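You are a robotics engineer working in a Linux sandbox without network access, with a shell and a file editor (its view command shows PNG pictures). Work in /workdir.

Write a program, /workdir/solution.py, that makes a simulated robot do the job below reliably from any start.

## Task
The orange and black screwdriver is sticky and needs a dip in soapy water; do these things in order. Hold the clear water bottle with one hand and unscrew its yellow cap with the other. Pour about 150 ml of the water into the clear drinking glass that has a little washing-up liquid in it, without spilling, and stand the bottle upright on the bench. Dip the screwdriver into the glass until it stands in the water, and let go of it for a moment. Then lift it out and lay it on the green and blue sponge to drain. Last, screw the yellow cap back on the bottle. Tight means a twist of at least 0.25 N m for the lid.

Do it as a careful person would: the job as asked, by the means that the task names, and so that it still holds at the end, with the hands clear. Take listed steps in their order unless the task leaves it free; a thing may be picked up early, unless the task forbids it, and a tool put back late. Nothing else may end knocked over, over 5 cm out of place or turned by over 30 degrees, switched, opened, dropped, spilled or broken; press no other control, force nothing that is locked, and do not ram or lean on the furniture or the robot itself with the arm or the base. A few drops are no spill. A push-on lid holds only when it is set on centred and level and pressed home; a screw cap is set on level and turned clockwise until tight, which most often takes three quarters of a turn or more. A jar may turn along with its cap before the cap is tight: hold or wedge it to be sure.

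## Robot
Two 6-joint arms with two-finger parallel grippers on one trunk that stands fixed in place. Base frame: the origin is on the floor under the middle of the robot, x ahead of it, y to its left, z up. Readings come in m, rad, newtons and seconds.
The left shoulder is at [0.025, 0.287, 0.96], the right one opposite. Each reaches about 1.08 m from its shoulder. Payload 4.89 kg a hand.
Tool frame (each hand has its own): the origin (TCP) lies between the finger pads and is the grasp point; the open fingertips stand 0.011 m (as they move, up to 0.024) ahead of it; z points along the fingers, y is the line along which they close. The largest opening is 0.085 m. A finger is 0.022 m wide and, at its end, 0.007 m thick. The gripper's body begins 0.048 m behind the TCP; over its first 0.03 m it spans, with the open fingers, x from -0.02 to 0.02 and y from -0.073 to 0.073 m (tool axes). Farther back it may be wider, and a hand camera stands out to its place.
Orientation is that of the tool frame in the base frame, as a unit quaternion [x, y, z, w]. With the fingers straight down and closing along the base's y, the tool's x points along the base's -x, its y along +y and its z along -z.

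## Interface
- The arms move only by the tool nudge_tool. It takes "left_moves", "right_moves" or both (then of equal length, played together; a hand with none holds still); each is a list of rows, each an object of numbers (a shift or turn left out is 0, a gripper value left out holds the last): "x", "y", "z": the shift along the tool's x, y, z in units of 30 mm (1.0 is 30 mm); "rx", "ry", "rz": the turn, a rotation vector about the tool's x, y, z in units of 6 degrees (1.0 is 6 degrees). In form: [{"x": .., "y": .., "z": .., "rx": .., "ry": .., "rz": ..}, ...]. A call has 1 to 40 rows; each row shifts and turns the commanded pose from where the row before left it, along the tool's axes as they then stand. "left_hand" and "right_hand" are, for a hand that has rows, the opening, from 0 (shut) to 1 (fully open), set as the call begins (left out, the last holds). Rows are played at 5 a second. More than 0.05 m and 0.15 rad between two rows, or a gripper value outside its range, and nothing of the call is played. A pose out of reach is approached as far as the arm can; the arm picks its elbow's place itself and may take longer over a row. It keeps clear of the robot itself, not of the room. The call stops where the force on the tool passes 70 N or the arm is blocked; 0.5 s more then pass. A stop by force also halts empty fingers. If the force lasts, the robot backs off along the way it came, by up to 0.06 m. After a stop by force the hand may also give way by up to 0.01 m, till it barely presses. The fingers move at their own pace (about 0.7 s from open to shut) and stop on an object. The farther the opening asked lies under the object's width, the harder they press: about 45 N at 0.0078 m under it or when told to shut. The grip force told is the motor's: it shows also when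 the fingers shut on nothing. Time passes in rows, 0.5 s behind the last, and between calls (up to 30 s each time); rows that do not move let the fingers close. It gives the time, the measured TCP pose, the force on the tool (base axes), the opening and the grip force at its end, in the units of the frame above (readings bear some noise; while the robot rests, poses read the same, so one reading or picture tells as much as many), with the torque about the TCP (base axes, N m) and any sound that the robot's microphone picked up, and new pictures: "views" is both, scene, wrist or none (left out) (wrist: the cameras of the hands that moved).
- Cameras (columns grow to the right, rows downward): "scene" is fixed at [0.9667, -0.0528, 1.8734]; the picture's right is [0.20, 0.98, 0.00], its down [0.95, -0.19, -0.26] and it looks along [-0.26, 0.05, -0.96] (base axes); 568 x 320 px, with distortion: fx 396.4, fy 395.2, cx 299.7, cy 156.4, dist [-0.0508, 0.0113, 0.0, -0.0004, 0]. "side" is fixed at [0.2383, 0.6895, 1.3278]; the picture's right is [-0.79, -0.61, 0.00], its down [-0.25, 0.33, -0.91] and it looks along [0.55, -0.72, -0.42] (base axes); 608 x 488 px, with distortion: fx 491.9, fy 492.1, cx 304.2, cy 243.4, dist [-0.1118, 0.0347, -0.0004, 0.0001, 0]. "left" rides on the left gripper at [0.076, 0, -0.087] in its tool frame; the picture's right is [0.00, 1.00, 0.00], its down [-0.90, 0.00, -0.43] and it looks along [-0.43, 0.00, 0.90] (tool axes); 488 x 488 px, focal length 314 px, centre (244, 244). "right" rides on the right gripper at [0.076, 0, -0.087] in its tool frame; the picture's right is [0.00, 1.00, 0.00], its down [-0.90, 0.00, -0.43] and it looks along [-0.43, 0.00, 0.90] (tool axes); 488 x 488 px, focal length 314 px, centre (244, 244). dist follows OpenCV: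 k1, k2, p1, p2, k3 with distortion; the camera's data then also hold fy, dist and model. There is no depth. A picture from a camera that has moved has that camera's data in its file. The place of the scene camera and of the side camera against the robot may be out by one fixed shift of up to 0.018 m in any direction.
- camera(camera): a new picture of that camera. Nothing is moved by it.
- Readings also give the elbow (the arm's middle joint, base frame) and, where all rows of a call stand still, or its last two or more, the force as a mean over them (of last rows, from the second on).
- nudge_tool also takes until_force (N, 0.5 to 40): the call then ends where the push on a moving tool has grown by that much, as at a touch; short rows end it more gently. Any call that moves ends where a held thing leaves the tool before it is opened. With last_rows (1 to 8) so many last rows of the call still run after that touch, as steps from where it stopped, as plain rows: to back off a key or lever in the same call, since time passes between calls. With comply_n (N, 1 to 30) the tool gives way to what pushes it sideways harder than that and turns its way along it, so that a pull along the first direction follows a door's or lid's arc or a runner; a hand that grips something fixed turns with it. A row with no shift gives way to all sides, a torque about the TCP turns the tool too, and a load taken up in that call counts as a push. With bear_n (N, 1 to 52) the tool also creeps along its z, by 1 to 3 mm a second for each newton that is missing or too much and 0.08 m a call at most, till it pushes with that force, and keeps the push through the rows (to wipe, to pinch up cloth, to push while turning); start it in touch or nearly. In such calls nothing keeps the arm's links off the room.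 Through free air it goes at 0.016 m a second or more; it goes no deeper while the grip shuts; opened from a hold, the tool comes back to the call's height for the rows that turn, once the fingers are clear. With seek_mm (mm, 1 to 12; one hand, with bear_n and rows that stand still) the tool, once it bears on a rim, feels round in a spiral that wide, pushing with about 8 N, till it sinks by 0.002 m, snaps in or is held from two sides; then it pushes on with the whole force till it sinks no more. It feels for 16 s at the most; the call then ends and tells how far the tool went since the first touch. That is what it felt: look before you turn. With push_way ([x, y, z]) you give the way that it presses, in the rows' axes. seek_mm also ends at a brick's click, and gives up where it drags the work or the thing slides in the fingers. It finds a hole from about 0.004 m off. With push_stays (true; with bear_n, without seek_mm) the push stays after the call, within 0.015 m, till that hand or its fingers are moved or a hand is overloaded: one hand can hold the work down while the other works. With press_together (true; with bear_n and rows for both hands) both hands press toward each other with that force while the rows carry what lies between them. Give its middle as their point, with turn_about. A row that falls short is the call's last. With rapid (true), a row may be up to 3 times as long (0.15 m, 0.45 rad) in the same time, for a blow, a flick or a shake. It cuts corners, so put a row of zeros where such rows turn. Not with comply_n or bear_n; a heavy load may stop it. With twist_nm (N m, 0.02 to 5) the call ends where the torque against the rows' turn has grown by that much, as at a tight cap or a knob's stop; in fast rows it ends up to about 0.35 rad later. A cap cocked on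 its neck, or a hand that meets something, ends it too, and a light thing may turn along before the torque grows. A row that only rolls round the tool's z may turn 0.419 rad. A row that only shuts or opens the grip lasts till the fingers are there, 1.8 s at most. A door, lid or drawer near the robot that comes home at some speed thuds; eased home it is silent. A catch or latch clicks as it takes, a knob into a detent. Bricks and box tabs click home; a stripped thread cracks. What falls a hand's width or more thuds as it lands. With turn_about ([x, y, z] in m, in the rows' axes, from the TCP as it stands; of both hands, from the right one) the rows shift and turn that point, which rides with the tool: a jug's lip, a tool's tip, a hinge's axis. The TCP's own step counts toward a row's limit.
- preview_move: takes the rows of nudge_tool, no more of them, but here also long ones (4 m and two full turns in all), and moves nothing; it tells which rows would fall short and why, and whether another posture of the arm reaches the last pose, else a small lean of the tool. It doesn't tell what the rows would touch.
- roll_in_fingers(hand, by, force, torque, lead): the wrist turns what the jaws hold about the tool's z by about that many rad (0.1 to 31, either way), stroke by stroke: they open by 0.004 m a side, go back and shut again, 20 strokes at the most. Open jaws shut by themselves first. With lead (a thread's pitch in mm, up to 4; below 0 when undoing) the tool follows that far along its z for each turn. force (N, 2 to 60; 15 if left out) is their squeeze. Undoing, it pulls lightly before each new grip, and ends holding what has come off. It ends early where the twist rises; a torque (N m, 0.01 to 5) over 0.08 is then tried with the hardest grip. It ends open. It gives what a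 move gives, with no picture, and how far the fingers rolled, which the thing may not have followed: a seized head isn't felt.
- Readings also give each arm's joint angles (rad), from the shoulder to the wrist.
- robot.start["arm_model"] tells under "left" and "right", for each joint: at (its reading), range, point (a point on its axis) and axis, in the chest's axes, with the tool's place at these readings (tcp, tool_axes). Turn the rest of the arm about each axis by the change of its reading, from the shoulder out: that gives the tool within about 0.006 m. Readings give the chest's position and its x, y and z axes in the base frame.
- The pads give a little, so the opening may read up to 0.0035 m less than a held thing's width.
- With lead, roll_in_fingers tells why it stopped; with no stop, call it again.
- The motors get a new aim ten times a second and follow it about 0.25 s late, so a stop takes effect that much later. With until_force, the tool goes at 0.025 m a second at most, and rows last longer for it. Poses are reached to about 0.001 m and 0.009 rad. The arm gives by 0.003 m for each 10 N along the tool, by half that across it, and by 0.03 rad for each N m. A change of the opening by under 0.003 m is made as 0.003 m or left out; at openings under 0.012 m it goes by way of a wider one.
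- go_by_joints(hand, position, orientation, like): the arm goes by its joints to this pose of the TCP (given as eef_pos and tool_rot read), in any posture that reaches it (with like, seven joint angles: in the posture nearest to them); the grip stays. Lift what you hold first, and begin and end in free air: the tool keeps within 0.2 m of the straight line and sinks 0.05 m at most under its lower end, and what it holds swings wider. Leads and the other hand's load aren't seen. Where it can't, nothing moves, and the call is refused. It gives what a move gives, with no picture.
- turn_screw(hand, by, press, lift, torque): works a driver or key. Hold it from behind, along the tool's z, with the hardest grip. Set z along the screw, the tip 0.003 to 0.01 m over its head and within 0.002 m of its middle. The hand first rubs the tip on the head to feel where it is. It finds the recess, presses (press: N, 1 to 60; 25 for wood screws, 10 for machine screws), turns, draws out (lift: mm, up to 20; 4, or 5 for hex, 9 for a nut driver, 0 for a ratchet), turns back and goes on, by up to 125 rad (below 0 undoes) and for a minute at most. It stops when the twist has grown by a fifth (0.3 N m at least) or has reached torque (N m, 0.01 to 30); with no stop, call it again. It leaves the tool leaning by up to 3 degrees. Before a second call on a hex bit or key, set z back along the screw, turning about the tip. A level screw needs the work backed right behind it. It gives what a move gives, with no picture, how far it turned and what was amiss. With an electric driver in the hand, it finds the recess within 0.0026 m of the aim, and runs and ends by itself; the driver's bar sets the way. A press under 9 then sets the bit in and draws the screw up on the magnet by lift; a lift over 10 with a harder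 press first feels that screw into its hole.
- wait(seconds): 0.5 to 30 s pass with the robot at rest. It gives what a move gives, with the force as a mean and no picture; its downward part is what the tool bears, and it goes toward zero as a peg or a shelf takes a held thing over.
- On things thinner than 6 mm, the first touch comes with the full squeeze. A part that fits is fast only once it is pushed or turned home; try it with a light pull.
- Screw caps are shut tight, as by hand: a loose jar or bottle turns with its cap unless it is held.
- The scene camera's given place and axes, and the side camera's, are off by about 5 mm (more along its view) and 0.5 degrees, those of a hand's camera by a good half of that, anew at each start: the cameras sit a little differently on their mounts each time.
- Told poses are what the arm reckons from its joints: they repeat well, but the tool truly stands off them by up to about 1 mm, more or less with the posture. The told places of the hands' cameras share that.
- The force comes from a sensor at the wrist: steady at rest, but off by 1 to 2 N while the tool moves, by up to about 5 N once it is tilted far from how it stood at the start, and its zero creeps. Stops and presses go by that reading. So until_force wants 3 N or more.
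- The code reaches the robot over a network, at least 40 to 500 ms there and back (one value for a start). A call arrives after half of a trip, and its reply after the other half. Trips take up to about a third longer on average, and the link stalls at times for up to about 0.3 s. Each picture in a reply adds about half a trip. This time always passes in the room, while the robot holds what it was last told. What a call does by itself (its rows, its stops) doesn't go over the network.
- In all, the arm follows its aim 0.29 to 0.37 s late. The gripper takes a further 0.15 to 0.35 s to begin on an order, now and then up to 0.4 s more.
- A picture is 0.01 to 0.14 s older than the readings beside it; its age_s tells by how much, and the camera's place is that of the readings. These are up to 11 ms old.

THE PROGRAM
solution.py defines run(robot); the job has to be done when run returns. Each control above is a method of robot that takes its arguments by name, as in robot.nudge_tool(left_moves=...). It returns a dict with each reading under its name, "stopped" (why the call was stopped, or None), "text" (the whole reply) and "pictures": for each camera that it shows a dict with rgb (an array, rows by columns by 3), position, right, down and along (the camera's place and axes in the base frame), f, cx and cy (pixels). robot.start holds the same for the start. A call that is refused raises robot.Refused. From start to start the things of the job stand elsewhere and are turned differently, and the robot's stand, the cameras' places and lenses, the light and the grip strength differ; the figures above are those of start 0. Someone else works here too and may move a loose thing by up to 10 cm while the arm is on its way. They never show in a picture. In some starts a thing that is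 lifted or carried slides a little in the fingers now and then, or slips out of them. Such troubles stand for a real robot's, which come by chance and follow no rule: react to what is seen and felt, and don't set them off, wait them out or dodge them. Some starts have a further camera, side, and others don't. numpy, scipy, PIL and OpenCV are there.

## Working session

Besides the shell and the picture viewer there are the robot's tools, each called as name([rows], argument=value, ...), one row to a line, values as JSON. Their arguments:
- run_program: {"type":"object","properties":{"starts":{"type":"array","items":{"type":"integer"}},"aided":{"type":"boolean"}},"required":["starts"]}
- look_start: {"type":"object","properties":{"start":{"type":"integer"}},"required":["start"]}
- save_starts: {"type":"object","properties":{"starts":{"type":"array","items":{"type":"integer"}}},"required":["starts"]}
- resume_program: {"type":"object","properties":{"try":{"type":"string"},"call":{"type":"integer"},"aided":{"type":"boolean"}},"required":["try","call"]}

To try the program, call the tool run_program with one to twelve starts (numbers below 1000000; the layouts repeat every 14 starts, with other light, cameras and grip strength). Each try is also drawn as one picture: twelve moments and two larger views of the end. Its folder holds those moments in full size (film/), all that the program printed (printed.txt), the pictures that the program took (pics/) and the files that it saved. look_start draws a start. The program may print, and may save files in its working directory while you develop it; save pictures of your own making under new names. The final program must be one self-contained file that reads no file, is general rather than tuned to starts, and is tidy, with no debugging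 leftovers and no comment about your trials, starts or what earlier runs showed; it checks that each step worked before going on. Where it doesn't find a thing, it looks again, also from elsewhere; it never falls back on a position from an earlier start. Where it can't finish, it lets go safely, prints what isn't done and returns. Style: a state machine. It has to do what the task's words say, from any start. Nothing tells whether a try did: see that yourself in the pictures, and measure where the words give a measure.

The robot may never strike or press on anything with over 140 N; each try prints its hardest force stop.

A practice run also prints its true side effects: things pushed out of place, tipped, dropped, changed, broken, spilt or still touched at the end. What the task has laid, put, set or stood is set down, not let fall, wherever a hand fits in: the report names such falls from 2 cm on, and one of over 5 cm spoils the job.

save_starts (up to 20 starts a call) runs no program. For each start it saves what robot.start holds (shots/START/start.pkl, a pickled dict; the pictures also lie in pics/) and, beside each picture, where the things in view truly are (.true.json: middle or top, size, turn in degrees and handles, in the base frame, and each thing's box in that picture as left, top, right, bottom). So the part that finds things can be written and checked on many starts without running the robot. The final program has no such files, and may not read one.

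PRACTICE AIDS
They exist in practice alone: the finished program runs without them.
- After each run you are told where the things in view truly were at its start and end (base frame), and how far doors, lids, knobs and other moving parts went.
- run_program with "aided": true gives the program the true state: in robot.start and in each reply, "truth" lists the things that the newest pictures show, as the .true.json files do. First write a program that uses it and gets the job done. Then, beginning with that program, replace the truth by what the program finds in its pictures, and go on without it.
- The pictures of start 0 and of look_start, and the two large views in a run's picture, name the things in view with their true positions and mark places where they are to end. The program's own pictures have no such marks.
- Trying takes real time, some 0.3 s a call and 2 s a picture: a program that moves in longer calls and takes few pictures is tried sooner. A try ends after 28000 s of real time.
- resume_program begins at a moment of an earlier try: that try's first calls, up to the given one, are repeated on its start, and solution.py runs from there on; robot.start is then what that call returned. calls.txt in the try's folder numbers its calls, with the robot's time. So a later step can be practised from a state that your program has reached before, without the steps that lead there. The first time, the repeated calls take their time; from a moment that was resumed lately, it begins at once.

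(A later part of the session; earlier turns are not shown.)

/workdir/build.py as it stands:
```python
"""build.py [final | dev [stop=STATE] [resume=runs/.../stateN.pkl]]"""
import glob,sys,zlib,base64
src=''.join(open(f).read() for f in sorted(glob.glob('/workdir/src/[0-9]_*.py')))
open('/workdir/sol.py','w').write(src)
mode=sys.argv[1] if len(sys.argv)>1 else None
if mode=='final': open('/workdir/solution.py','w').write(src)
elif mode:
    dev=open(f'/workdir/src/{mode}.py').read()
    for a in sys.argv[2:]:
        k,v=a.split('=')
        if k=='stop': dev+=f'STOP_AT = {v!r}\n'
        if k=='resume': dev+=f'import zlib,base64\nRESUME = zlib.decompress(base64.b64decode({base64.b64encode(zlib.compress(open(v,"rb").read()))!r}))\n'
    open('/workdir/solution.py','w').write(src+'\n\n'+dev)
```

```bash
cd /workdir && cat src/4_job.py
```

```text
# ---------------------------------------------------------------- the job

class State(Enum):
    """Each state's value names the method of Job that carries it out."""
    SURVEY = "survey"
    SEARCH = "search"
    HOLD_BOTTLE = "hold_bottle"
    STEADY_BOTTLE = "steady_bottle"
    UNSCREW = "unscrew"
    PUT_CAP_DOWN = "put_cap_down"
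    POUR = "pour"
    STAND_BOTTLE = "stand_bottle"
    TAKE_DRIVER = "take_driver"
    DIP = "dip"
    DRAIN = "drain"
    TAKE_CAP = "take_cap"
    SCREW_ON = "screw_on"
    CLEAR_HANDS = "clear_hands"
    DONE = "done"


MOST_SETBACKS, MOST_VISITS, POSTURE_COST, LOW_CLUTTER = 6, 20, 0.3, 0.028
Transfer = namedtuple("Transfer", "risk pick grip place")


class Job:
    """The state machine. A state records what it has achieved once it has checked it, and the next
    state follows from that record, so a setback leads back to whichever step is still to be done."""

    def __init__(self, robot):
        self.rig = Rig(robot)
        self.eyes, self.bench = Eyes(self.rig), Bench(self.rig)
        self.things = self.bench.things
        self.holder, self.capper = self.rig.arms
        self.missing = {}  # name: the pose at which it was last known, or None
        self.driver_rest = "bench"
        self.surface = SOAP_LEVEL
        self.capped, self.jammed, self.turned = True, False, 0.0
        self.steady = False  # the held bottle stands where the other hand can work on its cap
        self.crowded = False  # the standing bottle may be in the way
        self.overviews = 0
        self.opened = self.poured = self.dipped = self.tight = self.clear = False

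    @property
    def drained(self):
        """Whether the dipped screwdriver lies with its balance well inside the sponge."""
        lies = self.driver_rest == "sponge" and "driver" in self.things and "driver" not in self.missing
        return self.dipped and lies and self.over_sponge(self.things["driver"], 0.008)

    def over_sponge(self, driver, margin=0.0):
        balance = apply(np.linalg.inv(self.things["sponge"]) @ driver, DRIVER_BALANCE * UP[None])[0]
        return all(np.abs(balance[:2]) < np.divide(SPONGE_SIZE[:2], 2) - margin)

    def next_state(self):
        if self.bench.room is None:
            return State.SURVEY
        if self.missing:
            return State.SEARCH
        if not self.poured:
            if not self.holder.holds("bottle"):
                return State.HOLD_BOTTLE
            if self.capped:
                return State.UNSCREW if self.steady else State.STEADY_BOTTLE
            return State.PUT_CAP_DOWN if self.capper.holds("cap") else State.POUR
        if not self.drained:
            if self.holder.holds("bottle"):
                return State.STAND_BOTTLE
            if self.carrier() is None:
                return State.HOLD_BOTTLE if self.crowded else State.TAKE_DRIVER
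            return State.DRAIN if self.dipped else State.DIP
        if not self.tight:
            if not self.holder.holds("bottle"):
                return State.HOLD_BOTTLE
            if not self.steady:
                return State.STEADY_BOTTLE
            if self.jammed:
                return State.UNSCREW
            if self.capper.holds("cap"):
                return State.PUT_CAP_DOWN if abs(upright_slant(self.capper.load.pose)) > 0.3 else State.SCREW_ON
            return State.SCREW_ON if self.capped else State.TAKE_CAP
        return State.DONE if self.clear else State.CLEAR_HANDS

    def run(self):
        setbacks, visits = Counter(), Counter()
        state = self.next_state()
        while state is not State.DONE and setbacks[state] < MOST_SETBACKS and visits[state] < MOST_VISITS:
            visits[state] += 1
            print(state.name)
            try:
                getattr(self, state.value)()
                setbacks[state] = 0
            except Setback as setback:
                setbacks[state] += 1
                print(f"  setback: {setback}")
                self.recover(setback)
            state = self.next_state()
        if state is not State.DONE:
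            self.let_go()
        self.report()

    def report(self):
        stood = self.poured and "bottle" in self.things and "bottle" not in self.missing
        steps = {"unscrewing the cap": self.opened, "pouring the water": self.poured,
                 "standing the bottle down": stood, "dipping the screwdriver": self.dipped,
                 "laying the screwdriver on the sponge": self.drained, "screwing the cap on": self.tight,
                 "clearing the hands": self.clear}
        left = [step for step, done in steps.items() if not done]
        print("Not done: " + "; ".join(left) + "." if left
              else f"Done, with about {glass_volume(self.surface):.0f} ml poured.")

    def recover(self, setback):
        """Note what has fallen and which poses have failed, and take the empty hands out of the way."""
        self.bench.failures += [arm.pose for arm in self.rig.arms]
        if isinstance(setback, Dropped):
            self.missing[setback.name] = None
            if setback.name == "driver":
                self.driver_rest = "bench"
        for arm in self.rig.arms:
            if arm.load is None:
                with suppress(Setback):
                    self.park(arm)

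    def let_go(self):
        """Set down whatever is held and take both hands away."""
        ways = {"bottle": self.stand_bottle, "cap": self.put_cap_down, "driver": self.put_driver_down}
        for arm in (self.capper, self.holder):
            with suppress(Setback):
                if arm.load is not None:
                    ways[arm.load.name]()
            with suppress(Setback):
                if arm.load is not None:
                    self.rig.follow(arm, raised(arm.pose, BENCH + 0.01 - arm.pose[2, 3]), step=0.005, touch=4)
                    self.rig.release(arm, FULL_OPENING)
                    self.rig.follow(arm, backed(arm.pose, 0.08))
            with suppress(Setback):
                self.park(arm)

    # ---- moving

    def carrier(self):
        return next((arm for arm in self.rig.arms if arm.holds("driver")), None)

    def go(self, arm, goal, flipped=None):
        if flipped is not None and flipped != arm.flipped:
            self.park(arm)
            self.rig.change_posture(arm, flipped)
        try:
            self.rig.follow(arm, self.bench.route(arm, goal), step=0.035 if arm.load is None else 0.02)
        except Setback:
            self.bench.failures.append(goal)
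            raise

    def park(self, arm):
        home = arm.home(arm.flipped)
        if length(place_of(home - arm.pose)) > 0.01:
            self.go(arm, home)

    def plan(self, arm, paths, opening, costs=0.0, postures=(False, True), **conditions):
        """The safest of the paths; a setback if none is free. A hand that holds something keeps its posture."""
        plan = safest(self.bench.plan(arm, flipped, paths, opening, arm.load,
                                      costs=costs + POSTURE_COST * (flipped != arm.flipped), **conditions)
                      for flipped in (postures if arm.load is None else [arm.flipped]))
        if plan is None:
            raise Setback(f"there is no room for the {arm.name} hand")
        return plan

    def reach_for(self, name, plan, opening, slack=0.0):
        """Follow an approach stop by stop, keeping it on the thing as the hand's camera sees it.

        The fingertips may come down on something low, within slack of the end; the hand then stays just over it.
        """
        arm, planned = plan.arm, self.things[name]
        self.rig.fingers(arm, opening)
        self.go(arm, plan.path[0], plan.flipped)
        try:
            for stop in plan.path[1:]:
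                correction = self.confirm(name, [self.eyes.view(arm.name)], planned)
                if self.rig.follow(arm, correction @ stop, step=0.012, touch=7):
                    if length(place_of(correction @ plan.path[-1] - arm.pose)) >= slack:
                        raise Setback(f"the {arm.name} hand met something on its way to the {name}")
                    self.rig.follow(arm, backed(arm.pose, 0.004))
        except Setback:
            self.rig.follow(arm, plan.path[0], step=0.02)
            raise

    def grasp(self, arm, name, width, opening):
        """Shut the fingers on the thing; if its width is not felt, let go and back off."""
        self.rig.fingers(arm, 0.0)
        if not 0.7 * width < arm.opening < 1.2 * width:
            self.rig.release(arm, opening)
            self.rig.follow(arm, backed(arm.pose, 0.08), step=0.02)
            raise Setback(f"the fingers missed the {name}")
        placed = np.linalg.inv(arm.pose) @ self.things.pop(name)
        centred = [1.0, 0.0, 1.0]
        arm.load = Load(name, axis_pose(place_of(placed) * centred, placed[:3, 2] * centred), arm.opening)

    def set_down(self, arm, goal, way=-UP, force=4.0):
        """Bring the held thing to its goal by touch, coming along the given way."""
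        if not (self.rig.follow(arm, moved(goal, -0.02 * way), step=0.005, touch=force + 1)
                or self.rig.follow(arm, moved(goal, 0.025 * way), step=0.002, touch=force)):
            self.rig.follow(arm, moved(goal, -0.04 * way), step=0.01)
            raise Setback(f"the {arm.load.name} did not touch down")

    def put(self, arm, opening):
        """Open the fingers and leave the thing where it is."""
        self.things[arm.load.name] = arm.held_pose()
        self.rig.release(arm, opening)

    # ---- looking

    def neck_marks(self):
        return capped_marks if self.capped else ring_marks

    def appearance(self, name):
        """How the thing is recognised as it now is: first guesses, marks, and the ways it can move."""
        if name == "bottle":
            return round_guesses("yellow", CAP_SEAT, 0.016), bottle_marks(self.neck_marks()), SLIDING
        if name == "cap":
            return cap_guesses, cap_marks, np.vstack([SLIDING, turns(4 * UP)])
        if name == "glass":
            return round_guesses(liquid_layer(self.surface), self.surface, 0.03), glass_marks(self.surface), SLIDING
        if name == "sponge":
            return sponge_guesses, sponge_marks, SLIDING_AND_TURNING
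        return self.driver_appearance(self.driver_rest)

    def driver_appearance(self, rest):
        if rest == "glass":
            return lambda view, near: list(driver_in_glass(self.things["glass"], RESTING_LEAN)), driver_marks, LEANING
        height = HANDLE_RADIUS - 0.001 + (SPONGE_SIZE[2] if rest == "sponge" else 0.0)
        return lying_driver_guesses(height), driver_marks, SLIDING_AND_TURNING

    def past_others(self, name, views):
        """The views without those parts in which the screwdriver or a held thing may hide the named thing."""
        others = {arm.load.name: arm.held_pose() for arm in self.rig.arms if arm.load is not None}
        others.setdefault("driver", self.things.get("driver"))
        balls = [carried(placed, balls_along(PROFILES[other], 0.008))
                 for other, placed in others.items() if other != name and placed is not None]
        return [view.screened(np.vstack([NO_BALLS, *balls])) for view in views]

    def spot(self, name, views):
        """Update where the thing is from the views; if they do not show it, it is missing."""
        found = locate(self.past_others(name, views), *self.appearance(name), self.things[name])
        if found is None:
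            self.missing[name] = self.things[name]
            raise Setback(f"the {name} is not to be seen where it was")
        self.things[name] = cap_way_round(views[0], found, self.things[name]) if name == "cap" else found
        return self.things[name]

    def confirm(self, name, views, planned, noise=0.0):
        """See that the thing is about where a plan had it; gives the motion that takes it from there."""
        seen = self.spot(name, views)
        distance = length(apply(seen - planned, np.outer([0.0, 0.1], UP))).max()
        if distance > 0.025:
            raise Setback(f"the {name} is not where the plan had it")
        if distance < noise:
            seen = self.things[name] = planned
        return pose(place_of(seen), seen[:3, 2], planned[:3, 0]) @ np.linalg.inv(planned)

    def unmoved(self, name, views):
        """Whether the views show the thing where it is thought to be."""
        found = locate(self.past_others(name, views), *self.appearance(name), self.things[name])
        return found is not None and length(place_of(found - self.things[name])) < 0.012

    def glance(self):
        """Check from above whether anything has been moved."""
        scene = self.eyes.view("scene")
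        for name, placed in self.things.items():
            guesses, marks, moves = self.appearance(name)
            view, = self.past_others(name, [scene])
            there = fit([view], marks, placed, moves)
            if there.quality < SURE and math.isfinite(there.distance) and moves is not LEANING:
                other = max((fit([view], marks, guess, moves) for guess in guesses(view, place_of(placed))),
                            key=lambda sighting: sighting.quality, default=there)
                if other.quality > max(SURE + 0.1, there.quality + 0.3):
                    print(f"  the {name} has been moved")
                    self.things[name] = other.pose

    def look_at(self, arm, target, distance, pitches, across, needed):
        """Take a view of the target, from square to across if there is room, clear of the needed spheres."""
        others = np.vstack([needed, self.rig.other(arm).balls_now()])
        tools, alongs = viewpoints(target, distance, np.array(pitches) * DEG)
        sight_lines = np.insert(target - distance * np.array([[0.7], [0.4]]) * alongs[:, None], 3, 0.015, axis=-1)
        behind = np.insert(on_bench(target + 0.11 * unit(level(alongs)), 0.04), 3, 0.01, axis=-1)[:, None]
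        blocking = np.minimum(self.bench.gaps(sight_lines), gaps_between(sight_lines, others))
        costs = 2 * ramp(-blocking.min(axis=1), -0.03, 0.0) + 0.5 * ramp(-self.bench.gaps(behind)[:, 0], -0.03, 0.02)
        self.rig.fingers(arm, FULL_OPENING)
        plan = self.plan(arm, tools[:, None], FULL_OPENING, costs + 1.5 * (alongs @ across) ** 2, others=others)
        self.go(arm, plan.path[0], plan.flipped)
        return self.eyes.view(arm.name)

    def inspect(self, arm, views=()):
        """Update how the held cap or screwdriver sits in the fingers, where it may have slid or swung."""
        views = [*views, self.eyes.view(arm.name)]
        name, placed, (ahead, across, along) = arm.load.name, arm.held_pose(), arm.pose[:3, :3].T
        marks, moves, angles = self.appearance(name)[1], shifts(ahead, along), [0.0]
        if name == "driver":
            swing = 10 * np.concatenate([np.cross(across, place_of(placed - arm.pose)), across])
            moves, angles = np.vstack([shifts(ahead, 0.5 * along), swing]), [0.0, -0.25, 0.25, -0.5, 0.5]
< truncated lines 299-488 >
...bottle is not to be seen")
        return found

    def unscrew(self):
        arm = self.capper
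        self.rig.follow(arm, self.above_neck(), step=0.015)
        reply = self.rig.call("roll_in_fingers", hand=arm.name, by=-14, force=40, torque=1.5, lead=-3)
        if "come off" not in (reply["stopped"] or "") or not 0.024 < arm.opening < 0.038:
            self.rig.release(arm, 0.06)
            self.rig.follow(arm, raised(arm.pose, 0.06))
            raise Setback("the cap has not come off")
        self.capped, self.jammed, self.turned, self.opened = False, False, 0.0, True
        arm.load = Load("cap", CAP_GRIP, arm.opening)
        self.rig.follow(arm, raised(arm.pose, 0.06), step=0.01)

    def put_cap_down(self):
        arm = self.capper
        self.glance()
        spots = self.bench.spots()
        crowding = sum(np.exp(-gaps_to_posts(np.insert(spots, 3, 0.0, axis=1), posts_of(name, placed)) / 0.05)
                       for name, placed in self.things.items())
        near_edge = np.exp(-(spots[:, 0] - self.bench.edge) / 0.05)
        costs = 3 * crowding + near_edge + 0.3 * length(spots - place_of(arm.pose))
        plan = self.plan(arm, cap_onto(spots, around(8), arm.load.pose), 0.06, np.repeat(costs, 8), near=["bench"])
        self.go(arm, plan.path[0])
        self.rig.follow(arm, raised(plan.path[1], 0.03), step=0.02)
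        self.set_down(arm, plan.path[1])
        self.put(arm, 0.06)
        self.things["cap"] = cap_lying(cap_middle(self.things["cap"]), self.things["cap"][:3, 2])
        self.rig.follow(arm, plan.path[0], step=0.02)
        self.spot("cap", [self.eyes.view(arm.name)])

    def take_cap(self):
        arm = self.capper
        self.glance()
        paths, costs = cap_pick(self.things["cap"])
        try:
            plan = self.plan(arm, paths, 0.06, costs, postures=[False], near=["cap", "bench", "clutter"])
        except Setback:
            self.steady = False
            raise
        self.reach_for("cap", plan, 0.06, LOW_CLUTTER)
        self.grasp(arm, "cap", 0.0316, 0.06)
        self.rig.follow(arm, raised(arm.pose, 0.07), step=0.015)

    def seat_cap(self, seated):
        """Set the held cap on the start of the thread and let it settle there."""
        arm = self.capper
        self.inspect(arm)
        slide = place_of(arm.held_pose() - arm.pose @ CAP_GRIP)
        if length(slide) > 0.008 or slide[2] > 0.004:
            self.put_cap_down()
            raise Setback("the cap has slid in the fingers")

        def on_thread():
            return abs(arm.held_pose()[2, 3] - BENCH - CAP_SEAT - THREAD_RISE) < 0.003

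        self.set_down(arm, moved(seated, 2 * THREAD_RISE * UP - slide))
        if not on_thread():
            self.rig.call("nudge_tool", **{arm.name + "_moves": [{"x": 0}] * 3}, bear_n=8, seek_mm=4)
        if not on_thread():
            self.rig.follow(arm, raised(arm.pose, 0.06), step=0.01)
            self.put_cap_down()
            raise Setback("the cap has not sunk onto the thread")
        centred = moved(seated, level(place_of(arm.held_pose() - seated)) + THREAD_RISE * UP)
        self.rig.release(arm, 0.05)
        self.capped = True
        self.rig.follow(arm, centred)

    def screw_on(self):
        arm, seated = self.capper, self.above_neck()
        if arm.holds("cap"):
            self.seat_cap(seated)
        else:
            self.rig.follow(arm, seated, step=0.015)
        reply = self.rig.call("roll_in_fingers", hand=arm.name, by=14, force=40, torque=TIGHTENING_TORQUE, lead=3)
        self.turned += reply["fingers rolled"]
        self.rig.release(arm, 0.06)
        self.rig.follow(arm, raised(arm.pose, 0.06), step=0.015)
        if "shut on nothing" in (reply["stopped"] or ""):
            self.capped, self.turned = False, 0.0
            raise Dropped("cap")
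        if "rose to the torque" not in (reply["stopped"] or ""):
            raise Setback("the cap is not tight yet")
        self.jammed = self.turned < LEAST_TURN
        if self.jammed:
            raise Setback("the cap has jammed before it was home")
        self.tight = True

    # ---- pouring

    def pour(self):
        arm, watcher = self.holder, self.capper
        self.glance()
        ways = list(itertools.product(heading(around(24)), (1, -1)))
        tilts = np.linspace(0, LAST_TILT, 9)
        paths = holding(np.array([bottle_pouring(self.things["glass"], *way, tilts) for way in ways]), arm.load.pose)
        crossing = ramp(-arm.side * place_of(backed(paths[:, 4], 0.1) - self.things["glass"])[:, 1], -0.16, 0.1)
        way, side = ways[self.plan(arm, paths, arm.opening, 2 * crossing, near=["bench"], others=NO_BALLS).index]

        def tools_at(*angles):
            return holding(bottle_pouring(self.things["glass"], way, side, angles), arm.load.pose)

        planned = self.things["glass"]
        sweep = arm.balls(arm.solve(tools_at(*tilts), arm.flipped), arm.opening, arm.load)
        self.park(watcher)
        self.lift_bottle()
        self.go(arm, tools_at(0.0)[0])
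        view = self.look_at(watcher, place_of(planned) + 0.08 * UP, 0.23, (20, 30, 40), way, sweep.reshape(-1, 4))
        self.confirm("glass", [view], planned)
        self.inspect_bottle()

        def tip(tilt, turn):
            now = math.acos(min(1.0, arm.held_pose()[2, 2]))
            self.rig.follow(arm, tools_at(*np.linspace(now, tilt, 24)), step=0.015, turn=turn)

        try:
            self.fill(tip, view)
        finally:
            if arm.load is not None:
                tip(0.0, 0.1)

    def fill(self, tip, before):
        """Pour in portions; after each, tip back till the stream stops and read the level in the glass."""
        tilts = np.arange(FIRST_TILT, LAST_TILT, DEG)
        kept, level_before = bottle_capacity(tilts), self.surface
        tilt, volume = FIRST_TILT, glass_volume(self.surface)
        while volume < WANTED - 5:
            if tilt >= tilts[-1]:
                raise Setback("the bottle gives no more water")
            tip(tilt, 0.05)
            self.rig.wait(2.0)
            tip(tilt - 8 * DEG, 0.05)
            self.rig.wait(1.5)
            self.inspect_bottle()
            view, known = self.eyes.view(self.capper.name), self.surface
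            self.surface = max(known, water_level(before, view, self.things["glass"], level_before))
            if not self.unmoved("glass", [view]):
                self.surface = known
                raise Setback("the glass is no longer under the bottle")
            rise, volume = glass_volume(self.surface) - volume, glass_volume(self.surface)
            portion = np.clip(WANTED + 3 - volume - rise, -10.0, 38.0)  # about another rise is still to come
            tilt = np.interp(portion - np.interp(tilt, tilts, kept), -kept, tilts)
        self.poured = True

    def stand_bottle(self):
        self.park(self.capper)
        self.glance()
        self.carry_bottle(self.plan_bottle_stand())
        self.crowded = False
        self.leave_bottle()

    def leave_bottle(self):
        """Let go of the standing bottle, back off, and see that it stands."""
        arm = self.holder
        self.put(arm, FULL_OPENING)
        self.rig.follow(arm, side_approach(arm.pose)[1::-1], step=0.02)
        self.spot("bottle", [self.eyes.view(arm.name)])
        self.park(arm)

    # ---- the screwdriver

    def driver_goals(self, goal):
        """Paths of the screwdriver to a goal, what it may touch there, and the opening that frees it."""
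        if goal == "glass":
            return driver_into(self.things["glass"]), ["glass", "bench"], FULL_OPENING
        if goal == "sponge":
            sponge = self.things["sponge"]
            yaws = bearing(sponge[:3, 0]) + np.array([0, 180, -15, 15, 165, 195]) * DEG
            return driver_onto(place_of(sponge)[None] + SPONGE_SIZE[2] * UP, yaws), ["sponge"], 0.055
        return driver_onto(self.bench.spots(0.08), around(8)), ["bench"], 0.055

    def plan_place(self, arm, flipped, grip, goal, others=None, costs=0.0):
        paths, near, opening = self.driver_goals(goal)
        tools = holding(paths, grip)
        tools = np.concatenate([tools, backed(tools[:, -1:], 0.08)], axis=1)
        return self.bench.plan(arm, flipped, tools, opening, Load("driver", grip, 0.0), near, others, costs)

    def plan_transfer(self, rest, goal):
        """The hand, posture and grip that take the screwdriver most safely from its rest to the goal."""
        placed, standing = self.things["driver"], rest == "glass"
        poses = spun(placed, around(16)) if standing else pose(place_of(placed), placed[:3, 2], -UP)[None]
        lift = -0.135 * placed[:3, 2] if standing else 0.09 * UP
        transfers = []
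        fetching = goal == "bench" and not standing
        near = ["driver", "bench", "clutter"] if fetching else ["driver", "bench"]
        for arm, flipped, (cost, grip) in itertools.product(self.rig.arms, (False, True), driver_grips(fetching)):
            tools = holding(poses, grip)
            paths = course(backed(tools, 0.11), backed(tools, 0.05), tools, moved(tools, lift / 2), moved(tools, lift))
            pick = self.bench.plan(arm, flipped, paths, FULL_OPENING if standing else 0.055, None, near, NO_BALLS,
                                   cost + POSTURE_COST * (flipped != arm.flipped))
            if pick is not None:
                with self.bench.supposing("driver", None):
                    place = self.plan_place(arm, flipped, grip, goal, NO_BALLS)
                if place is not None:
                    transfers.append(Transfer(pick.risk + place.risk, pick, grip, place))
        return safest(transfers)

    def plan_lifts(self):
        """For each way in which the screwdriver may lean in the glass, how to get it to the sponge."""
        lifts = []
        for leaning in driver_in_glass(self.things["glass"], RESTING_LEAN):
            with self.bench.supposing("driver", leaning):
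                lifts.append(self.plan_transfer("glass", "sponge"))
        return lifts

    def driver_room(self):
        """Spheres that the screwdriver's remaining moves are likely to sweep."""
        transfers = []
        if self.poured and not self.drained and "driver" in self.things:
            transfers.append(self.plan_transfer(self.driver_rest, "sponge" if self.dipped else "glass"))
            if not self.dipped:
                transfers.append(safest(self.plan_lifts()))
        return np.vstack([NO_BALLS] + [plan.balls for each in transfers if each for plan in (each.pick, each.place)])

    def take_driver(self):
        for arm in self.rig.arms:
            self.park(arm)
        self.glance()
        standing = self.driver_rest == "glass"
        direct = self.plan_transfer(self.driver_rest, "sponge" if self.dipped else "glass")
        transfer = direct or self.plan_transfer(self.driver_rest, "bench")
        if transfer is None:
            self.crowded = True
            raise Setback("there is no room to take the screwdriver")
        pick, opening = transfer.pick, FULL_OPENING if standing else 0.055
        self.reach_for("driver", pick._replace(path=pick.path[:3]), opening, 0.0 if standing else LOW_CLUTTER)
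        self.grasp(pick.arm, "driver", 0.031, opening)
        lift = -0.135 * pick.arm.held_pose()[:3, 2] if standing else 0.09 * UP
        self.rig.follow(pick.arm, moved(pick.arm.pose, lift), step=0.012)
        if standing:
            self.rig.wait(2.0)
        if direct is None:
            self.put_driver_down()

    def hover(self, goal, costs=0.0):
        """Carry the screwdriver to the start of its way to the goal; None if this grip allows no way."""
        arm = self.carrier()
        plan = self.plan_place(arm, arm.flipped, arm.load.pose, goal, costs=costs)
        if plan is not None:
            self.go(arm, plan.path[0])
        return plan

    def dip(self):
        arm = self.carrier()
        watcher, planned = self.rig.other(arm), self.things["glass"]
        plan = self.hover("glass", np.repeat([lift.risk if lift else 10.0 for lift in self.plan_lifts()], SPINS))
        if plan is None:
            return self.put_driver_down()
        standing = plan.path[2] @ arm.load.pose
        view = self.look_at(watcher, place_of(planned) + 0.16 * UP, 0.36, (15, 28, 40), arm.pose[:3, 2], plan.balls)
        standing = self.confirm("glass", [view], planned, noise=0.008) @ standing
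        if not self.inspect(arm, [view]):
            return self.put_driver_down()
        standing = pose(place_of(standing), standing[:3, 2], arm.held_pose()[:3, 0])
        goal = holding(standing, arm.load.pose)
        self.rig.follow(arm, holding(backed(standing, 0.135), arm.load.pose), step=0.015)
        self.set_down(arm, goal, standing[:3, 2])
        if length(place_of(arm.pose - goal)) > 0.02 or not self.unmoved("glass", [self.eyes.view(watcher.name)]):
            self.rig.follow(arm, holding(backed(standing, 0.135), arm.load.pose), step=0.015)
            raise Setback("the screwdriver did not reach the floor of the glass")
        self.put(arm, FULL_OPENING)
        self.driver_rest = "glass"
        self.rig.follow(arm, backed(arm.pose, 0.08), step=0.012)
        self.rig.wait(2.0)
        self.spot("driver", [self.eyes.view(each.name) for each in self.rig.arms])
        self.dipped = True

    def drain(self):
        arm, planned = self.carrier(), self.things["sponge"]
        plan = self.hover("sponge")
        if plan is None:
            return self.put_driver_down()
        resting = plan.path[2] @ arm.load.pose
        self.inspect(arm)
        resting = self.confirm("sponge", [self.eyes.view(arm.name)], planned) @ resting
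        self.lay_driver(resting, "sponge")
        if not self.drained:
            raise Setback("the screwdriver does not lie well on the sponge")
        self.park(arm)

    def put_driver_down(self):
        """Lay the screwdriver on the bench, from where it can be taken anew."""
        plan = self.hover("bench")
        if plan is None:
            raise Setback("there is no place to lay the screwdriver")
        self.lay_driver(plan.path[2] @ plan.arm.load.pose, "bench")

    def lay_driver(self, resting, rest):
        arm = self.carrier()
        goal = holding(pose(place_of(resting), resting[:3, 2], arm.held_pose()[:3, 0]), arm.load.pose)
        self.rig.follow(arm, raised(goal, 0.035), step=0.015)
        self.set_down(arm, goal, force=3.0)
        self.put(arm, 0.055)
        self.things["driver"], self.driver_rest = resting, rest
        self.rig.follow(arm, backed(arm.pose, 0.08), step=0.012)
        self.spot("driver", [self.eyes.view(arm.name)])

    # ---- the end

    def clear_hands(self):
        self.park(self.capper)
        if self.holder.holds("bottle"):
            self.leave_bottle()
        self.clear = True
        self.glance()
        if not self.unmoved("driver", [self.eyes.view("scene")]):
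            self.missing["driver"] = self.things["driver"]


def run(robot):
    Job(robot).run()
```

```bash
cd /workdir && sed -n 296,492p src/4_job.py
```

```text
        if name == "driver":
            swing = 10 * np.concatenate([np.cross(across, place_of(placed - arm.pose)), across])
            moves, angles = np.vstack([shifts(ahead, 0.5 * along), swing]), [0.0, -0.25, 0.25, -0.5, 0.5]
        sighting = fit(views, marks, placed, moves)
        if sighting.quality < SURE:
            for slide, angle in itertools.product(np.arange(-2, 3) * 0.013, angles):
                slip = pose(np.zeros(3), np.array([math.sin(angle), 0.0, math.cos(angle)]), AHEAD)
                other = fit(views, marks, backed(arm.pose @ slip @ arm.load.pose, slide), moves)
                sighting = max(sighting, other, key=lambda each: each.quality)
        seen = sighting.quality > SURE - 0.1
        if seen and (name == "driver" or length(place_of(sighting.pose - placed)) > 0.003):
            arm.note_grip(sighting.pose)
        return seen

    def inspect_bottle(self):
        """Update how the bottle sits in the fingers, through which it may have slid."""
        arm, band = self.holder, np.ptp(RING[:, 0]) + self.capped * CAP_HEIGHT
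        slide = bottle_slide(self.eyes.view(arm.name), arm.held_pose(), band)
        if abs(slide) > 0.005:
            arm.note_grip(backed(arm.held_pose(), slide))

    def overview(self):
        """Views of the whole bench from above, by each hand that is free, each time from other places."""
        height, shift = ((0.43, 0.0), (0.38, 0.06), (0.47, -0.05))[self.overviews % 3]
        self.overviews += 1
        views = []
        free = [arm for arm in self.rig.arms if arm.load is None]
        for arm in free:
            self.rig.fingers(arm, FULL_OPENING)
            for y in (0.37, 0.1) if len(free) == 2 else (0.37, 0.1, -0.12):
                with suppress(Setback):
                    place = on_bench([0.68 - max(0.0, -y), (y + shift) * arm.side], height)
                    self.go(arm, pose(place, -UP, -AHEAD), False)
                    views.append(self.eyes.view(arm.name))
            self.park(arm)
        return views

    # ---- finding the things

    def survey(self):
        views = self.overview()
        for arm in self.rig.arms:
            self.eyes.calibrate(arm.name, views)
        scene = self.eyes.view("scene")
        self.missing, sights, errors = {}, [], []
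        for name in ("bottle", "glass", "sponge", "driver"):
            guesses, marks, moves = self.appearance(name)
            found = locate(views + [scene], guesses, marks, moves)
            if found is None:
                self.missing[name] = None
                continue
            self.things[name] = found
            seen = locate([scene], guesses, marks, moves, found)
            if seen is not None and length(place_of(found - seen)) < 0.03:
                ray = place_of(found) - scene.place
                sights += [[1, 0, -ray[0] / ray[2]], [0, 1, -ray[1] / ray[2]]]
                errors += list(place_of(found - seen)[:2])
        if self.missing:
            raise Setback("not found: " + ", ".join(self.missing))
        sights = np.reshape(sights, (-1, 3))
        self.eyes.correct("scene", [], np.linalg.solve(sights.T @ sights + 0.02 * np.eye(3), sights.T @ errors))
        self.bench.chart(views)
        if self.things["bottle"][1, 3] < min(self.things["glass"][1, 3], -0.15):
            self.capper, self.holder = self.rig.arms

    def search(self):
        """Look for what has fallen or was not where it should be: near its last place, then anywhere."""
        views = self.overview() + [self.eyes.view("scene")]
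        for name, last in list(self.missing.items()):
            found = self.find_driver(views, last) if name == "driver" else locate(views, *self.appearance(name), last)
            if found is not None:
                self.things[name] = found
                del self.missing[name]
        if self.missing:
            self.missing = dict.fromkeys(self.missing)
            raise Setback("not found: " + ", ".join(self.missing))

    def find_driver(self, views, last):
        """The screwdriver may lie on the bench or on the sponge, or stand in the glass."""
        for rest in dict.fromkeys([self.driver_rest, "bench", "sponge", "glass"]):
            found = locate(views, *self.driver_appearance(rest), last if rest == self.driver_rest else None)
            if found is not None and (rest == "glass" or self.over_sponge(found) == (rest == "sponge")):
                self.driver_rest = rest
                return found
        return None

    # ---- the bottle and its cap

    def hold_bottle(self):
        """Take the bottle from the side, leaving the room over it to the other hand."""
        arm = self.holder
        self.park(self.capper)
        self.glance()
        place = place_of(self.things["bottle"])
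        overhead = np.array([[*place + height * UP, 0.11] for height in (0.37, 0.48)])
        paths = side_approach(holding(upright(place, around(36)), BOTTLE_GRIP))
        crowding = shunning(arm.balls(arm.solve(paths[:, -1], True), FULL_OPENING, None), self.cap_room())
        plan = self.plan(arm, paths, FULL_OPENING, crowding, postures=[True], near=["bottle"],
                         others=np.vstack([overhead, self.capper.balls_now()]))
        self.reach_for("bottle", plan, FULL_OPENING)
        self.grasp_bottle()

    def cap_room(self):
        """Spheres that the capping hand will sweep when it takes the cap from the bench."""
        plan = None
        if "cap" in self.things:
            paths, costs = cap_pick(self.things["cap"])
            plan = self.bench.plan(self.capper, False, paths, 0.06, None, ["cap", "bench", "clutter"], NO_BALLS, costs)
        return NO_BALLS if plan is None else plan.balls

    def grasp_bottle(self):
        arm, self.steady = self.holder, False
        self.grasp(arm, "bottle", 0.061, FULL_OPENING)
        arm.note_grip(upright(place_of(arm.held_pose())))

    def steady_bottle(self):
        """Have the held bottle stand where the other hand can work on its cap."""
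        arm = self.holder
        self.park(self.capper)
        plan = self.plan_bottle_stand()
        if not np.allclose(plan.path[1], arm.pose, atol=0.02):
            self.carry_bottle(plan)
            self.put(arm, 0.075)
            self.grasp_bottle()
        self.steady = True

    def plan_bottle_stand(self):
        """A place for the held bottle that both hands reach and that leaves room for the later steps."""
        arm, here, cap_room = self.holder, self.holder.held_pose(), self.cap_room()
        needed = np.vstack([cap_room, self.driver_room()])
        spots = np.vstack([on_bench(place_of(here)), self.bench.spots()])
        body = carried(upright(spots), balls_along(BOTTLE))
        costs = (0.5 * np.exp(-self.bench.gaps(body, ["bench"])[:, 3:].min(axis=1) / 0.02)
                 + 3 * np.exp(-gaps_between(body, needed).min(axis=1) / 0.02) + length(spots - spots[0]))
        best = None
        for index in np.argsort(costs):
            if best is not None and costs[index] > best.risk:
                break
            capping = cap_approach(spots[index] + CAP_SEAT * UP)
            above = self.bench.plan(self.capper, False, capping, 0.06, others=NO_BALLS)
            if above is not None:
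                tools = holding(upright(spots[index], bearing(here[:3, 0]) + around(24)), arm.load.pose)
                leaving = side_approach(tools)[:, 1::-1]
                paths = np.concatenate([course(raised(tools, BOTTLE_LIFT), tools), leaving], axis=1)
                steadying = arm.balls(arm.solve(tools, arm.flipped), arm.opening, None)
                crowding = 4 * shunning(steadying, above.balls) + shunning(steadying, cap_room)
                carrying = 0.5 * (np.arange(24) + index > 0)
                plan = self.bench.plan(arm, arm.flipped, paths, FULL_OPENING, arm.load, ["bench"], NO_BALLS,
                                       costs[index] + above.risk + crowding + carrying)
                best = safest([best, plan])
        if best is None:
            raise Setback("there is no place to stand the bottle")
        return best

    def lift_bottle(self):
        arm = self.holder
        self.rig.follow(arm, raised(arm.pose, max(0.0, BENCH + BOTTLE_LIFT - arm.held_pose()[2, 3])), step=0.01)
        self.inspect_bottle()

    def carry_bottle(self, plan):
        arm = self.holder
        standing = plan.path[1] @ arm.load.pose
        self.lift_bottle()
        self.go(arm, raised(holding(standing, arm.load.pose), BOTTLE_LIFT))
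        self.inspect_bottle()
        self.set_down(arm, holding(standing, arm.load.pose), force=5.0)
        arm.note_grip(upright(place_of(arm.held_pose())))

    def above_neck(self):
        """Bring the capping hand over the held bottle; gives the pose in which it grips a seated cap.

        The neck is sighted from opposite sides, which cancels the camera's error.
        """
        arm, holder, planned = self.capper, self.holder, self.holder.held_pose()
        if arm.load is None:
            self.rig.fingers(arm, 0.06)
        with self.bench.supposing("bottle", planned):
            plan = self.plan(arm, cap_approach(place_of(planned) + CAP_SEAT * UP), 0.06, near=["bottle"],
                             others=holder.balls(holder.joints, holder.opening, None))
        self.go(arm, plan.path[0], plan.flipped)
        first = self.sight_neck()
        self.rig.follow(arm, moved(plan.path[:3], place_of(first - planned)), turn=0.14)
        second = self.sight_neck()
        if length(place_of(second - first)) > 0.008:
            raise Setback("the two sightings of the neck do not agree")
        holder.note_grip(upright(place_of(first + second) / 2))
        return moved(plan.path[-1], place_of(holder.held_pose() - planned))

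    def sight_neck(self):
        views = self.past_others("bottle", [self.eyes.view(self.capper.name)])
        found = locate(views, self.appearance("bottle")[0], self.neck_marks(), SLIDING, self.holder.held_pose())
        if found is None or length(place_of(found - self.holder.held_pose())) > 0.03:
            raise Setback("the neck of the bottle is not to be seen")
        return found

    def unscrew(self):
        arm = self.capper
```

```bash
cd /workdir && cat src/1_core.py
```

```text
"""Pour water into a glass of soap, dip a screwdriver in it, drain it on a sponge, recap the bottle.

The file has five parts: geometry, the robot, sight, a model of the bench with a planner on it,
and the state machine that does the job. Lengths are in m, angles in rad, volumes in ml.
"""
import copy
import itertools
import math
from collections import Counter, namedtuple
from contextlib import contextmanager, suppress
from enum import Enum

import cv2
import numpy as np
from scipy import ndimage
from scipy.spatial.transform import Rotation, Slerp

BENCH = 0.75
UP = np.array([0.0, 0.0, 1.0])
AHEAD = np.array([1.0, 0.0, 0.0])
DEG = math.pi / 180
NO_BALLS = np.array([[0.0, 0.0, -9.0, 0.0]])

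# The things are round: each is a table of (distance along its axis, radius there).
BOTTLE = np.array([[0, .026], [.008, .032], [.136, .032], [.19, .013], [.193, .017], [.2, .017],
                   [.203, .014], [.213, .0135]])
RING = np.array([[.197, .0156], [.2015, .0156]])
LABEL = np.array([[.061, .031], [.109, .031]])
CAP = np.array([[0, .0158], [.0115, .0157], [.013, .0143]])
HANDLE = np.array([[0, .007], [.003, .0125], [.008, .0157], [.018, .0162], [.05, .0153], [.07, .0139],
                   [.081, .0125], [.095, .0127], [.101, .011], [.104, .007]])
DRIVER = np.vstack([HANDLE, [[.106, .003], [.204, .003]]])
GLASS_INSIDE = np.array([[.011, .029], [.11, .0335]])
MOUTH, LIP_RADIUS, CAP_SEAT, CAP_HEIGHT, THREAD_RISE = 0.213, 0.012, 0.203, 0.013, 0.0025
DRIVER_LENGTH, HANDLE_RADIUS, DRIVER_BALANCE, LYING_SLOPE = 0.204, 0.016, 0.058, 0.045
HANDLE_BANDS = (0.019, 0.0805)  # the handle is black between these, orange outside
GLASS_RIM, GLASS_RADIUS, GLASS_FLOOR, SOAP_LEVEL = 0.11, 0.035, 0.011, 0.018
SPONGE_SIZE = (0.092, 0.0625, 0.032)
GLASS = np.array([[0, GLASS_RADIUS - 0.003], [GLASS_RIM, GLASS_RADIUS + 0.001]])
PROFILES = {"bottle": BOTTLE, "cap": CAP, "driver": DRIVER, "glass": GLASS}

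WANTED, TIGHTENING_TORQUE, LEAST_TURN = 150.0, 0.45, 3.0
FIRST_TILT, LAST_TILT = 45 * DEG, 106 * DEG


class Setback(Exception):
    """A step did not work; the state machine decides what to do next."""


# ---------------------------------------------------------------- geometry

def dot(a, b):
    return np.sum(a * b, axis=-1, keepdims=True)


def length(v):
    return np.linalg.norm(v, axis=-1)


def unit(v):
    return v / np.maximum(length(v), 1e-9)[..., None]


def heading(angle):
    angle = np.asarray(angle, float)
    return np.stack([np.cos(angle), np.sin(angle), np.zeros_like(angle)], axis=-1)


def bearing(v):
    return np.arctan2(v[..., 1], v[..., 0])


def level(v):
    return v * [1.0, 1.0, 0.0]


def on_bench(xy, height=0.0):
    xy = np.asarray(xy, float)[..., :2]
    return np.concatenate([xy, np.full_like(xy[..., :1], BENCH + height)], axis=-1)


def around(count):
    return np.arange(count) * 2 * math.pi / count


def ramp(value, low, high):
    return np.clip((value - low) / (high - low), 0.0, 1.0)


def pose(position, z, x):
    """4x4 poses with their z along z and their x as near to x as can be."""
    position, z, x = np.broadcast_arrays(position, z, x)
    z = unit(z)
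    x = unit(x - dot(x, z) * z)
    poses = np.zeros(z.shape[:-1] + (4, 4))
    poses[..., :3, :] = np.stack([x, np.cross(z, x), z, position], axis=-1)
    poses[..., 3, 3] = 1.0
    return poses


def place_of(poses):
    return poses[..., :3, 3]


def moved(poses, shift):
    return pose(place_of(poses) + shift, poses[..., :3, 2], poses[..., :3, 0])


def raised(poses, height):
    return moved(poses, height * UP)


def backed(poses, distance):
    return moved(poses, -distance * poses[..., :3, 2])


def apply(poses, points):
    return points @ np.swapaxes(poses[..., :3, :3], -1, -2) + poses[..., None, :3, 3]


def course(*poses):
    """Key poses, for one candidate or for many, stacked into paths."""
    return np.stack(np.broadcast_arrays(*poses), axis=-3)


def strides(poses):
    """The shifts and the turns between successive poses."""
    axes = Rotation.from_matrix(poses[:, :3, :3])
    return length(np.diff(place_of(poses), axis=0)), (axes[:-1].inv() * axes[1:]).magnitude()


def resample(poses, step, turn, ease=1):
    """The path in strides no longer than step and turn, speeding up and down over ease strides."""
    distances, angles = strides(poses)
    marks = np.concatenate([[0], np.cumsum(np.maximum(distances / step, angles / turn) + 1e-6)])
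    for count in itertools.count(1):
        index = np.arange(count)
        weights = np.minimum(1.0, np.minimum(index + 1, count - index) / ease)
        if weights.sum() >= marks[-1]:
            break
    at = np.minimum(np.concatenate([[0], np.cumsum(weights)]) * marks[-1] / weights.sum(), marks[-1])
    axes = Slerp(marks, Rotation.from_matrix(poses[:, :3, :3]))(at).as_matrix()
    places = np.stack([np.interp(at, marks, column) for column in place_of(poses).T], axis=-1)
    return pose(places, axes[:, :, 2], axes[:, :, 0])


def axis_pose(origin, axis):
    """A pose for a round thing: its z is the thing's axis."""
    return pose(origin, axis, np.where(np.abs(axis[..., 2:]) < 0.9, UP, AHEAD))


def balls_along(profile, spacing=0.018):
    """Spheres (x, y, z, radius) on the z axis that stand in for a round thing."""
    inset = 0.6 * profile[0, 1]
    span = profile[-1, 0] - inset
    along = inset + np.linspace(0, span, max(1, round(span / spacing)))
    return np.column_stack([0 * along, 0 * along, along, np.interp(along, *profile.T) + 0.002])


def carried(poses, balls):
    places = apply(poses, balls[..., :3])
    return np.concatenate([places, np.broadcast_to(balls[..., 3:], places.shape[:-1] + (1,))], axis=-1)


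def gaps_between(balls, others):
    """The gap from each of the spheres to the nearest of the others."""
    a, b = balls[..., :3], others[:, :3]
    squares = dot(a, a) - 2 * a @ b.T + dot(b, b).T
    return (np.sqrt(np.maximum(squares, 0)) - others[:, 3]).min(axis=-1) - balls[..., 3]


# ---------------------------------------------------------------- the robot

UPPER_ARM, FOREARM, WRIST_SIDE, WRIST_LINK, HAND_LENGTH = 0.425, 0.392, 0.134, 0.1, 0.242
FULL_OPENING, FINGERTIP, FINGER_WIDTH = 0.085, 0.023, 0.022
ROW_SHIFT, ROW_TURN = 0.03, 6 * DEG  # the units of nudge_tool's rows
CAMERA_PLACE, CAMERA_TILT = np.array([0.076, 0.0, -0.0875]), math.asin(0.43)
# Among an arm's spheres: the forearm; then the hand, its fingers and their pads, each with what they hold.
FOREARM_BALLS, HAND_BALLS, FINGER_BALLS, PAD_BALLS = slice(5, 11), slice(16, None), slice(21, None), slice(27, None)

Load = namedtuple("Load", "name pose width")  # a held thing, its pose in the tool frame


def hand_balls(opening):
    """Spheres that cover the gripper and its camera, in the tool frame; the pads come last."""
    shut, half = 1 - opening / FULL_OPENING, opening / 2
    knuckle = np.array([0, 0.055 - 0.005 * shut, -0.085 + 0.022 * shut, 0.018])
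    finger = np.array([0, half + 0.015, -0.045 + 0.018 * shut, 0.016])
    pads = [[0, half + 0.002, z + 0.012 * shut, 0.01] for z in (-0.014, 0.002)]
    body = [[0, 0, -0.135, .042], [0, 0, -0.095, .04], [0.085, 0, -0.1, .027], [0.055, 0, -0.115, .015],
            [-0.043, 0, -0.1, .024]]
    sides = np.array([knuckle, (knuckle + finger) / 2, finger, *pads])
    return np.vstack([body, np.stack([sides, sides * [1, -1, 1, 1]], axis=1).reshape(-1, 4)])


class Arm:
    """Kinematics, shape and latest readings of one arm.

    Each tool pose has two wrist postures: the plain one suits work from above, the flipped one
    keeps the wrist high when the hand is level.
    """

    def __init__(self, name, start):
        model = start["arm_model"][name]
        self.name = name
        self.side = 1.0 if name == "left" else -1.0
        self.base = np.add(start["chest position"], model["point"][0])
        self.limits = np.delete(np.array(model["range"]), 2, axis=0)
        self.load = None
        self.read(start)

    def read(self, reply):
        axes = Rotation.from_quat(reply[self.name + "_tool_rot"]).as_matrix()
        self.pose = pose(np.array(reply[self.name + "_eef_pos"]), axes[:, 2], axes[:, 0])
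        self.joints = np.delete(reply[self.name + "_joint angles"], 2)
        self.flipped = bool(self.joints[4] < 0)
        self.opening = reply[self.name + "_grip_width"]

    def holds(self, name):
        return self.load is not None and self.load.name == name

    def held_pose(self):
        return self.pose @ self.load.pose

    def note_grip(self, placed):
        """Record how the held thing sits in the fingers, given its pose in the base frame."""
        local = np.linalg.inv(self.pose) @ placed
        self.load = self.load._replace(pose=axis_pose(place_of(local), local[:3, 2]))

    def home(self, flipped):
        """A pose well above the bench on the arm's own side."""
        place = np.array([0.62 if flipped else 0.52, 0.44 * self.side, 1.17])
        return pose(place, AHEAD - 0.5 * UP, UP) if flipped else pose(place, -UP, -AHEAD)

    def _plane(self, swing):
        return heading(-self.side * swing), heading(-self.side * (swing + math.pi / 2))

    def solve(self, poses, flipped):
        """Joint angles for the poses, NaN where they are out of reach."""
        x, y, z = (poses[..., :3, i] for i in range(3))
        wrist = place_of(poses) - HAND_LENGTH * z - self.base
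        sign = -1.0 if flipped else 1.0
        with np.errstate(invalid="ignore"):
            swing = -self.side * bearing(wrist) - np.arcsin(WRIST_SIDE / length(level(wrist)))
            out, inward = self._plane(swing)
            pitch = np.arctan2(-sign * dot(z, out)[..., 0], -sign * z[..., 2])
            link = np.cos(pitch)[..., None] * out - np.sin(pitch)[..., None] * UP
            end = wrist - WRIST_LINK * link
            far, high = dot(end, out)[..., 0], end[..., 2]
            elbow = np.arccos((far ** 2 + high ** 2 - UPPER_ARM ** 2 - FOREARM ** 2) / (2 * UPPER_ARM * FOREARM))
            shoulder = np.arctan2(far, high) - np.arctan2(FOREARM * np.sin(elbow), UPPER_ARM + FOREARM * np.cos(elbow))
            middle = self.limits[3].mean()
            bend = (shoulder + elbow - pitch - middle + math.pi) % (2 * math.pi) + middle - math.pi
            yaw = sign * np.arccos(np.clip(dot(z, inward)[..., 0], -1, 1))
            roll = np.arctan2(-self.side * dot(y, link), -dot(x, link))[..., 0]
        return np.stack([swing, shoulder, elbow, bend, yaw, roll], axis=-1)

    def frames(self, joints):
        """The tool's poses, and spheres that cover the links and the wrist."""
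        _, shoulder, elbow, bend, yaw, roll = (joints[..., i, None] for i in range(6))
        out, inward = self._plane(joints[..., 0])
        pitch = shoulder + elbow - bend
        knee = self.base + UPPER_ARM * (np.sin(shoulder) * out + np.cos(shoulder) * UP)
        end = knee + FOREARM * (np.sin(shoulder + elbow) * out + np.cos(shoulder + elbow) * UP)
        link = np.cos(pitch) * out - np.sin(pitch) * UP
        z = np.cos(yaw) * inward - np.sin(yaw) * (np.sin(pitch) * out + np.cos(pitch) * UP)
        x = self.side * np.sin(roll) * np.cross(z, link) - np.cos(roll) * link
        corner = end + WRIST_SIDE * inward
        wrist = corner + WRIST_LINK * link
        places = ([self.base + part * (knee - self.base) + WRIST_SIDE * inward for part in (0.4, 0.7, 1.0)]
                  + [knee + part * (end - knee) for part in (0, 0.2, 0.37, 0.54, 0.7, 0.85, 1.0)]
                  + [end + 0.065 * inward, corner - 0.015 * link, corner + 0.045 * link,
                     wrist - 0.015 * z, wrist + 0.03 * z, wrist + 0.07 * z])
        radii = np.array([.06, .06, .075, .068, .05, .047, .047, .047, .047, .058, .045, .05, .045, .05, .045, .043])
        places = np.stack(places, axis=-2)
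        balls = np.concatenate([places, np.broadcast_to(radii[:, None], places.shape[:-1] + (1,))], axis=-1)
        return pose(wrist + HAND_LENGTH * z, z, x), balls

    def balls(self, joints, opening, load):
        """Spheres for links, wrist, hand and held thing, in this order."""
        tool, links = self.frames(joints)
        parts = [links, carried(tool, hand_balls(opening))]
        if load is not None:
            parts.append(carried(tool @ load.pose, balls_along(PROFILES[load.name])))
        return np.concatenate(parts, axis=-2)

    def balls_now(self):
        return self.balls(self.joints, self.opening, self.load)

    def freedom(self, joints):
        """How far the joints are from their ends and from singular postures, scaled like a gap."""
        to_ends = np.minimum(joints - self.limits[:, 0], self.limits[:, 1] - joints).min(axis=-1)
        return np.minimum.reduce([0.15 * (to_ends - 0.03), 0.1 * (joints[..., 2] - 0.2),
                                  0.1 * (np.abs(np.sin(joints[..., 4])) - 0.15)])


class Dropped(Setback):
    """A held thing has left the fingers."""

    def __init__(self, name):
        super().__init__(f"the {name} slipped out of the fingers")
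        self.name = name


class Rig:
    """The robot's controls, in terms of poses."""

    def __init__(self, robot):
        self.robot = robot
        self.left, self.right = self.arms = Arm("left", robot.start), Arm("right", robot.start)

    def other(self, arm):
        return self.left if arm is self.right else self.right

    def call(self, control, **arguments):
        try:
            reply = getattr(self.robot, control)(**arguments)
        except self.robot.Refused as refusal:
            raise Setback(f"{control} was refused: {refusal}") from refusal
        for arm in self.arms:
            arm.read(reply)
        for arm in self.arms:
            if arm.load is not None and arm.opening < 0.6 * arm.load.width:
                name, arm.load = arm.load.name, None
                raise Dropped(name)
        return reply

    def follow(self, arm, poses, step=0.035, turn=0.12, touch=None):
        """Move through the poses. With touch (N), stop at that push and tell whether it came."""
        path = np.concatenate([arm.pose[None], np.reshape(poses, (-1, 4, 4))])
        path = resample(path, step, turn, ease=1 if touch else 3)[1:]
        options = {"until_force": touch} if touch else {}
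        while len(path):
            batch, path = path[:38], path[38:]
            stops = resample(np.stack([arm.pose, batch[0]]), 0.045, 0.14)[:-1]
            steps = np.concatenate([stops, batch])
            steps = np.linalg.inv(steps[:-1]) @ steps[1:]
            rotations = Rotation.from_matrix(steps[:, :3, :3]).as_rotvec()
            numbers = np.hstack([place_of(steps) / ROW_SHIFT, rotations / ROW_TURN])
            rows = [dict(zip(("x", "y", "z", "rx", "ry", "rz"), row)) for row in numbers.round(5).tolist()]
            reply = self.call("nudge_tool", **{arm.name + "_moves": rows}, **options)
            if reply["stopped"] and touch:
                return True
            shift, twist = strides(np.stack([arm.pose, batch[-1]]))
            if reply["stopped"] or shift[0] > 0.012 or twist[0] > 0.06:
                raise Setback(f"the {arm.name} hand fell short ({reply['stopped'] or 'out of reach'})")
        return False

    def fingers(self, arm, opening):
        share = min(1.0, opening / FULL_OPENING)
        self.call("nudge_tool", **{arm.name + "_moves": [{"x": 0}], arm.name + "_hand": share})

    def release(self, arm, opening):
        arm.load = None
        self.fingers(arm, opening)
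        if arm.opening < opening - 0.008:
            self.wait(1.0)

    def wait(self, seconds):
        self.call("wait", seconds=seconds)

    def change_posture(self, arm, flipped):
        goal = arm.home(flipped)
        self.call("go_by_joints", hand=arm.name, position=place_of(goal).tolist(),
                  orientation=Rotation.from_matrix(goal[:3, :3]).as_quat().tolist(),
                  like=np.insert(arm.solve(goal, flipped), 2, 0.0).tolist())
        if arm.flipped != flipped:
            raise Setback(f"the {arm.name} wrist did not change its posture")

    def picture(self, camera):
        return self.robot.camera(camera=camera)["pictures"][camera]
```

```bash
cd /workdir && python3 build.py final && python3 -m py_compile solution.py && wc -l solution.py && awk 'length>120' solution.py | wc -l && grep -n -i -E "truth|open\(|pickle|debug|trial|start [0-9]|earlier run|imwrite|\.save|import " solution.py
```

```text
1940 solution.py
0
6:import copy
7:import itertools
8:import math
9:from collections import Counter, namedtuple
10:from contextlib import contextmanager, suppress
11:from enum import Enum
13:import cv2
14:import numpy as np
15:from scipy import ndimage
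16:from scipy.spatial.transform import Rotation, Slerp
```

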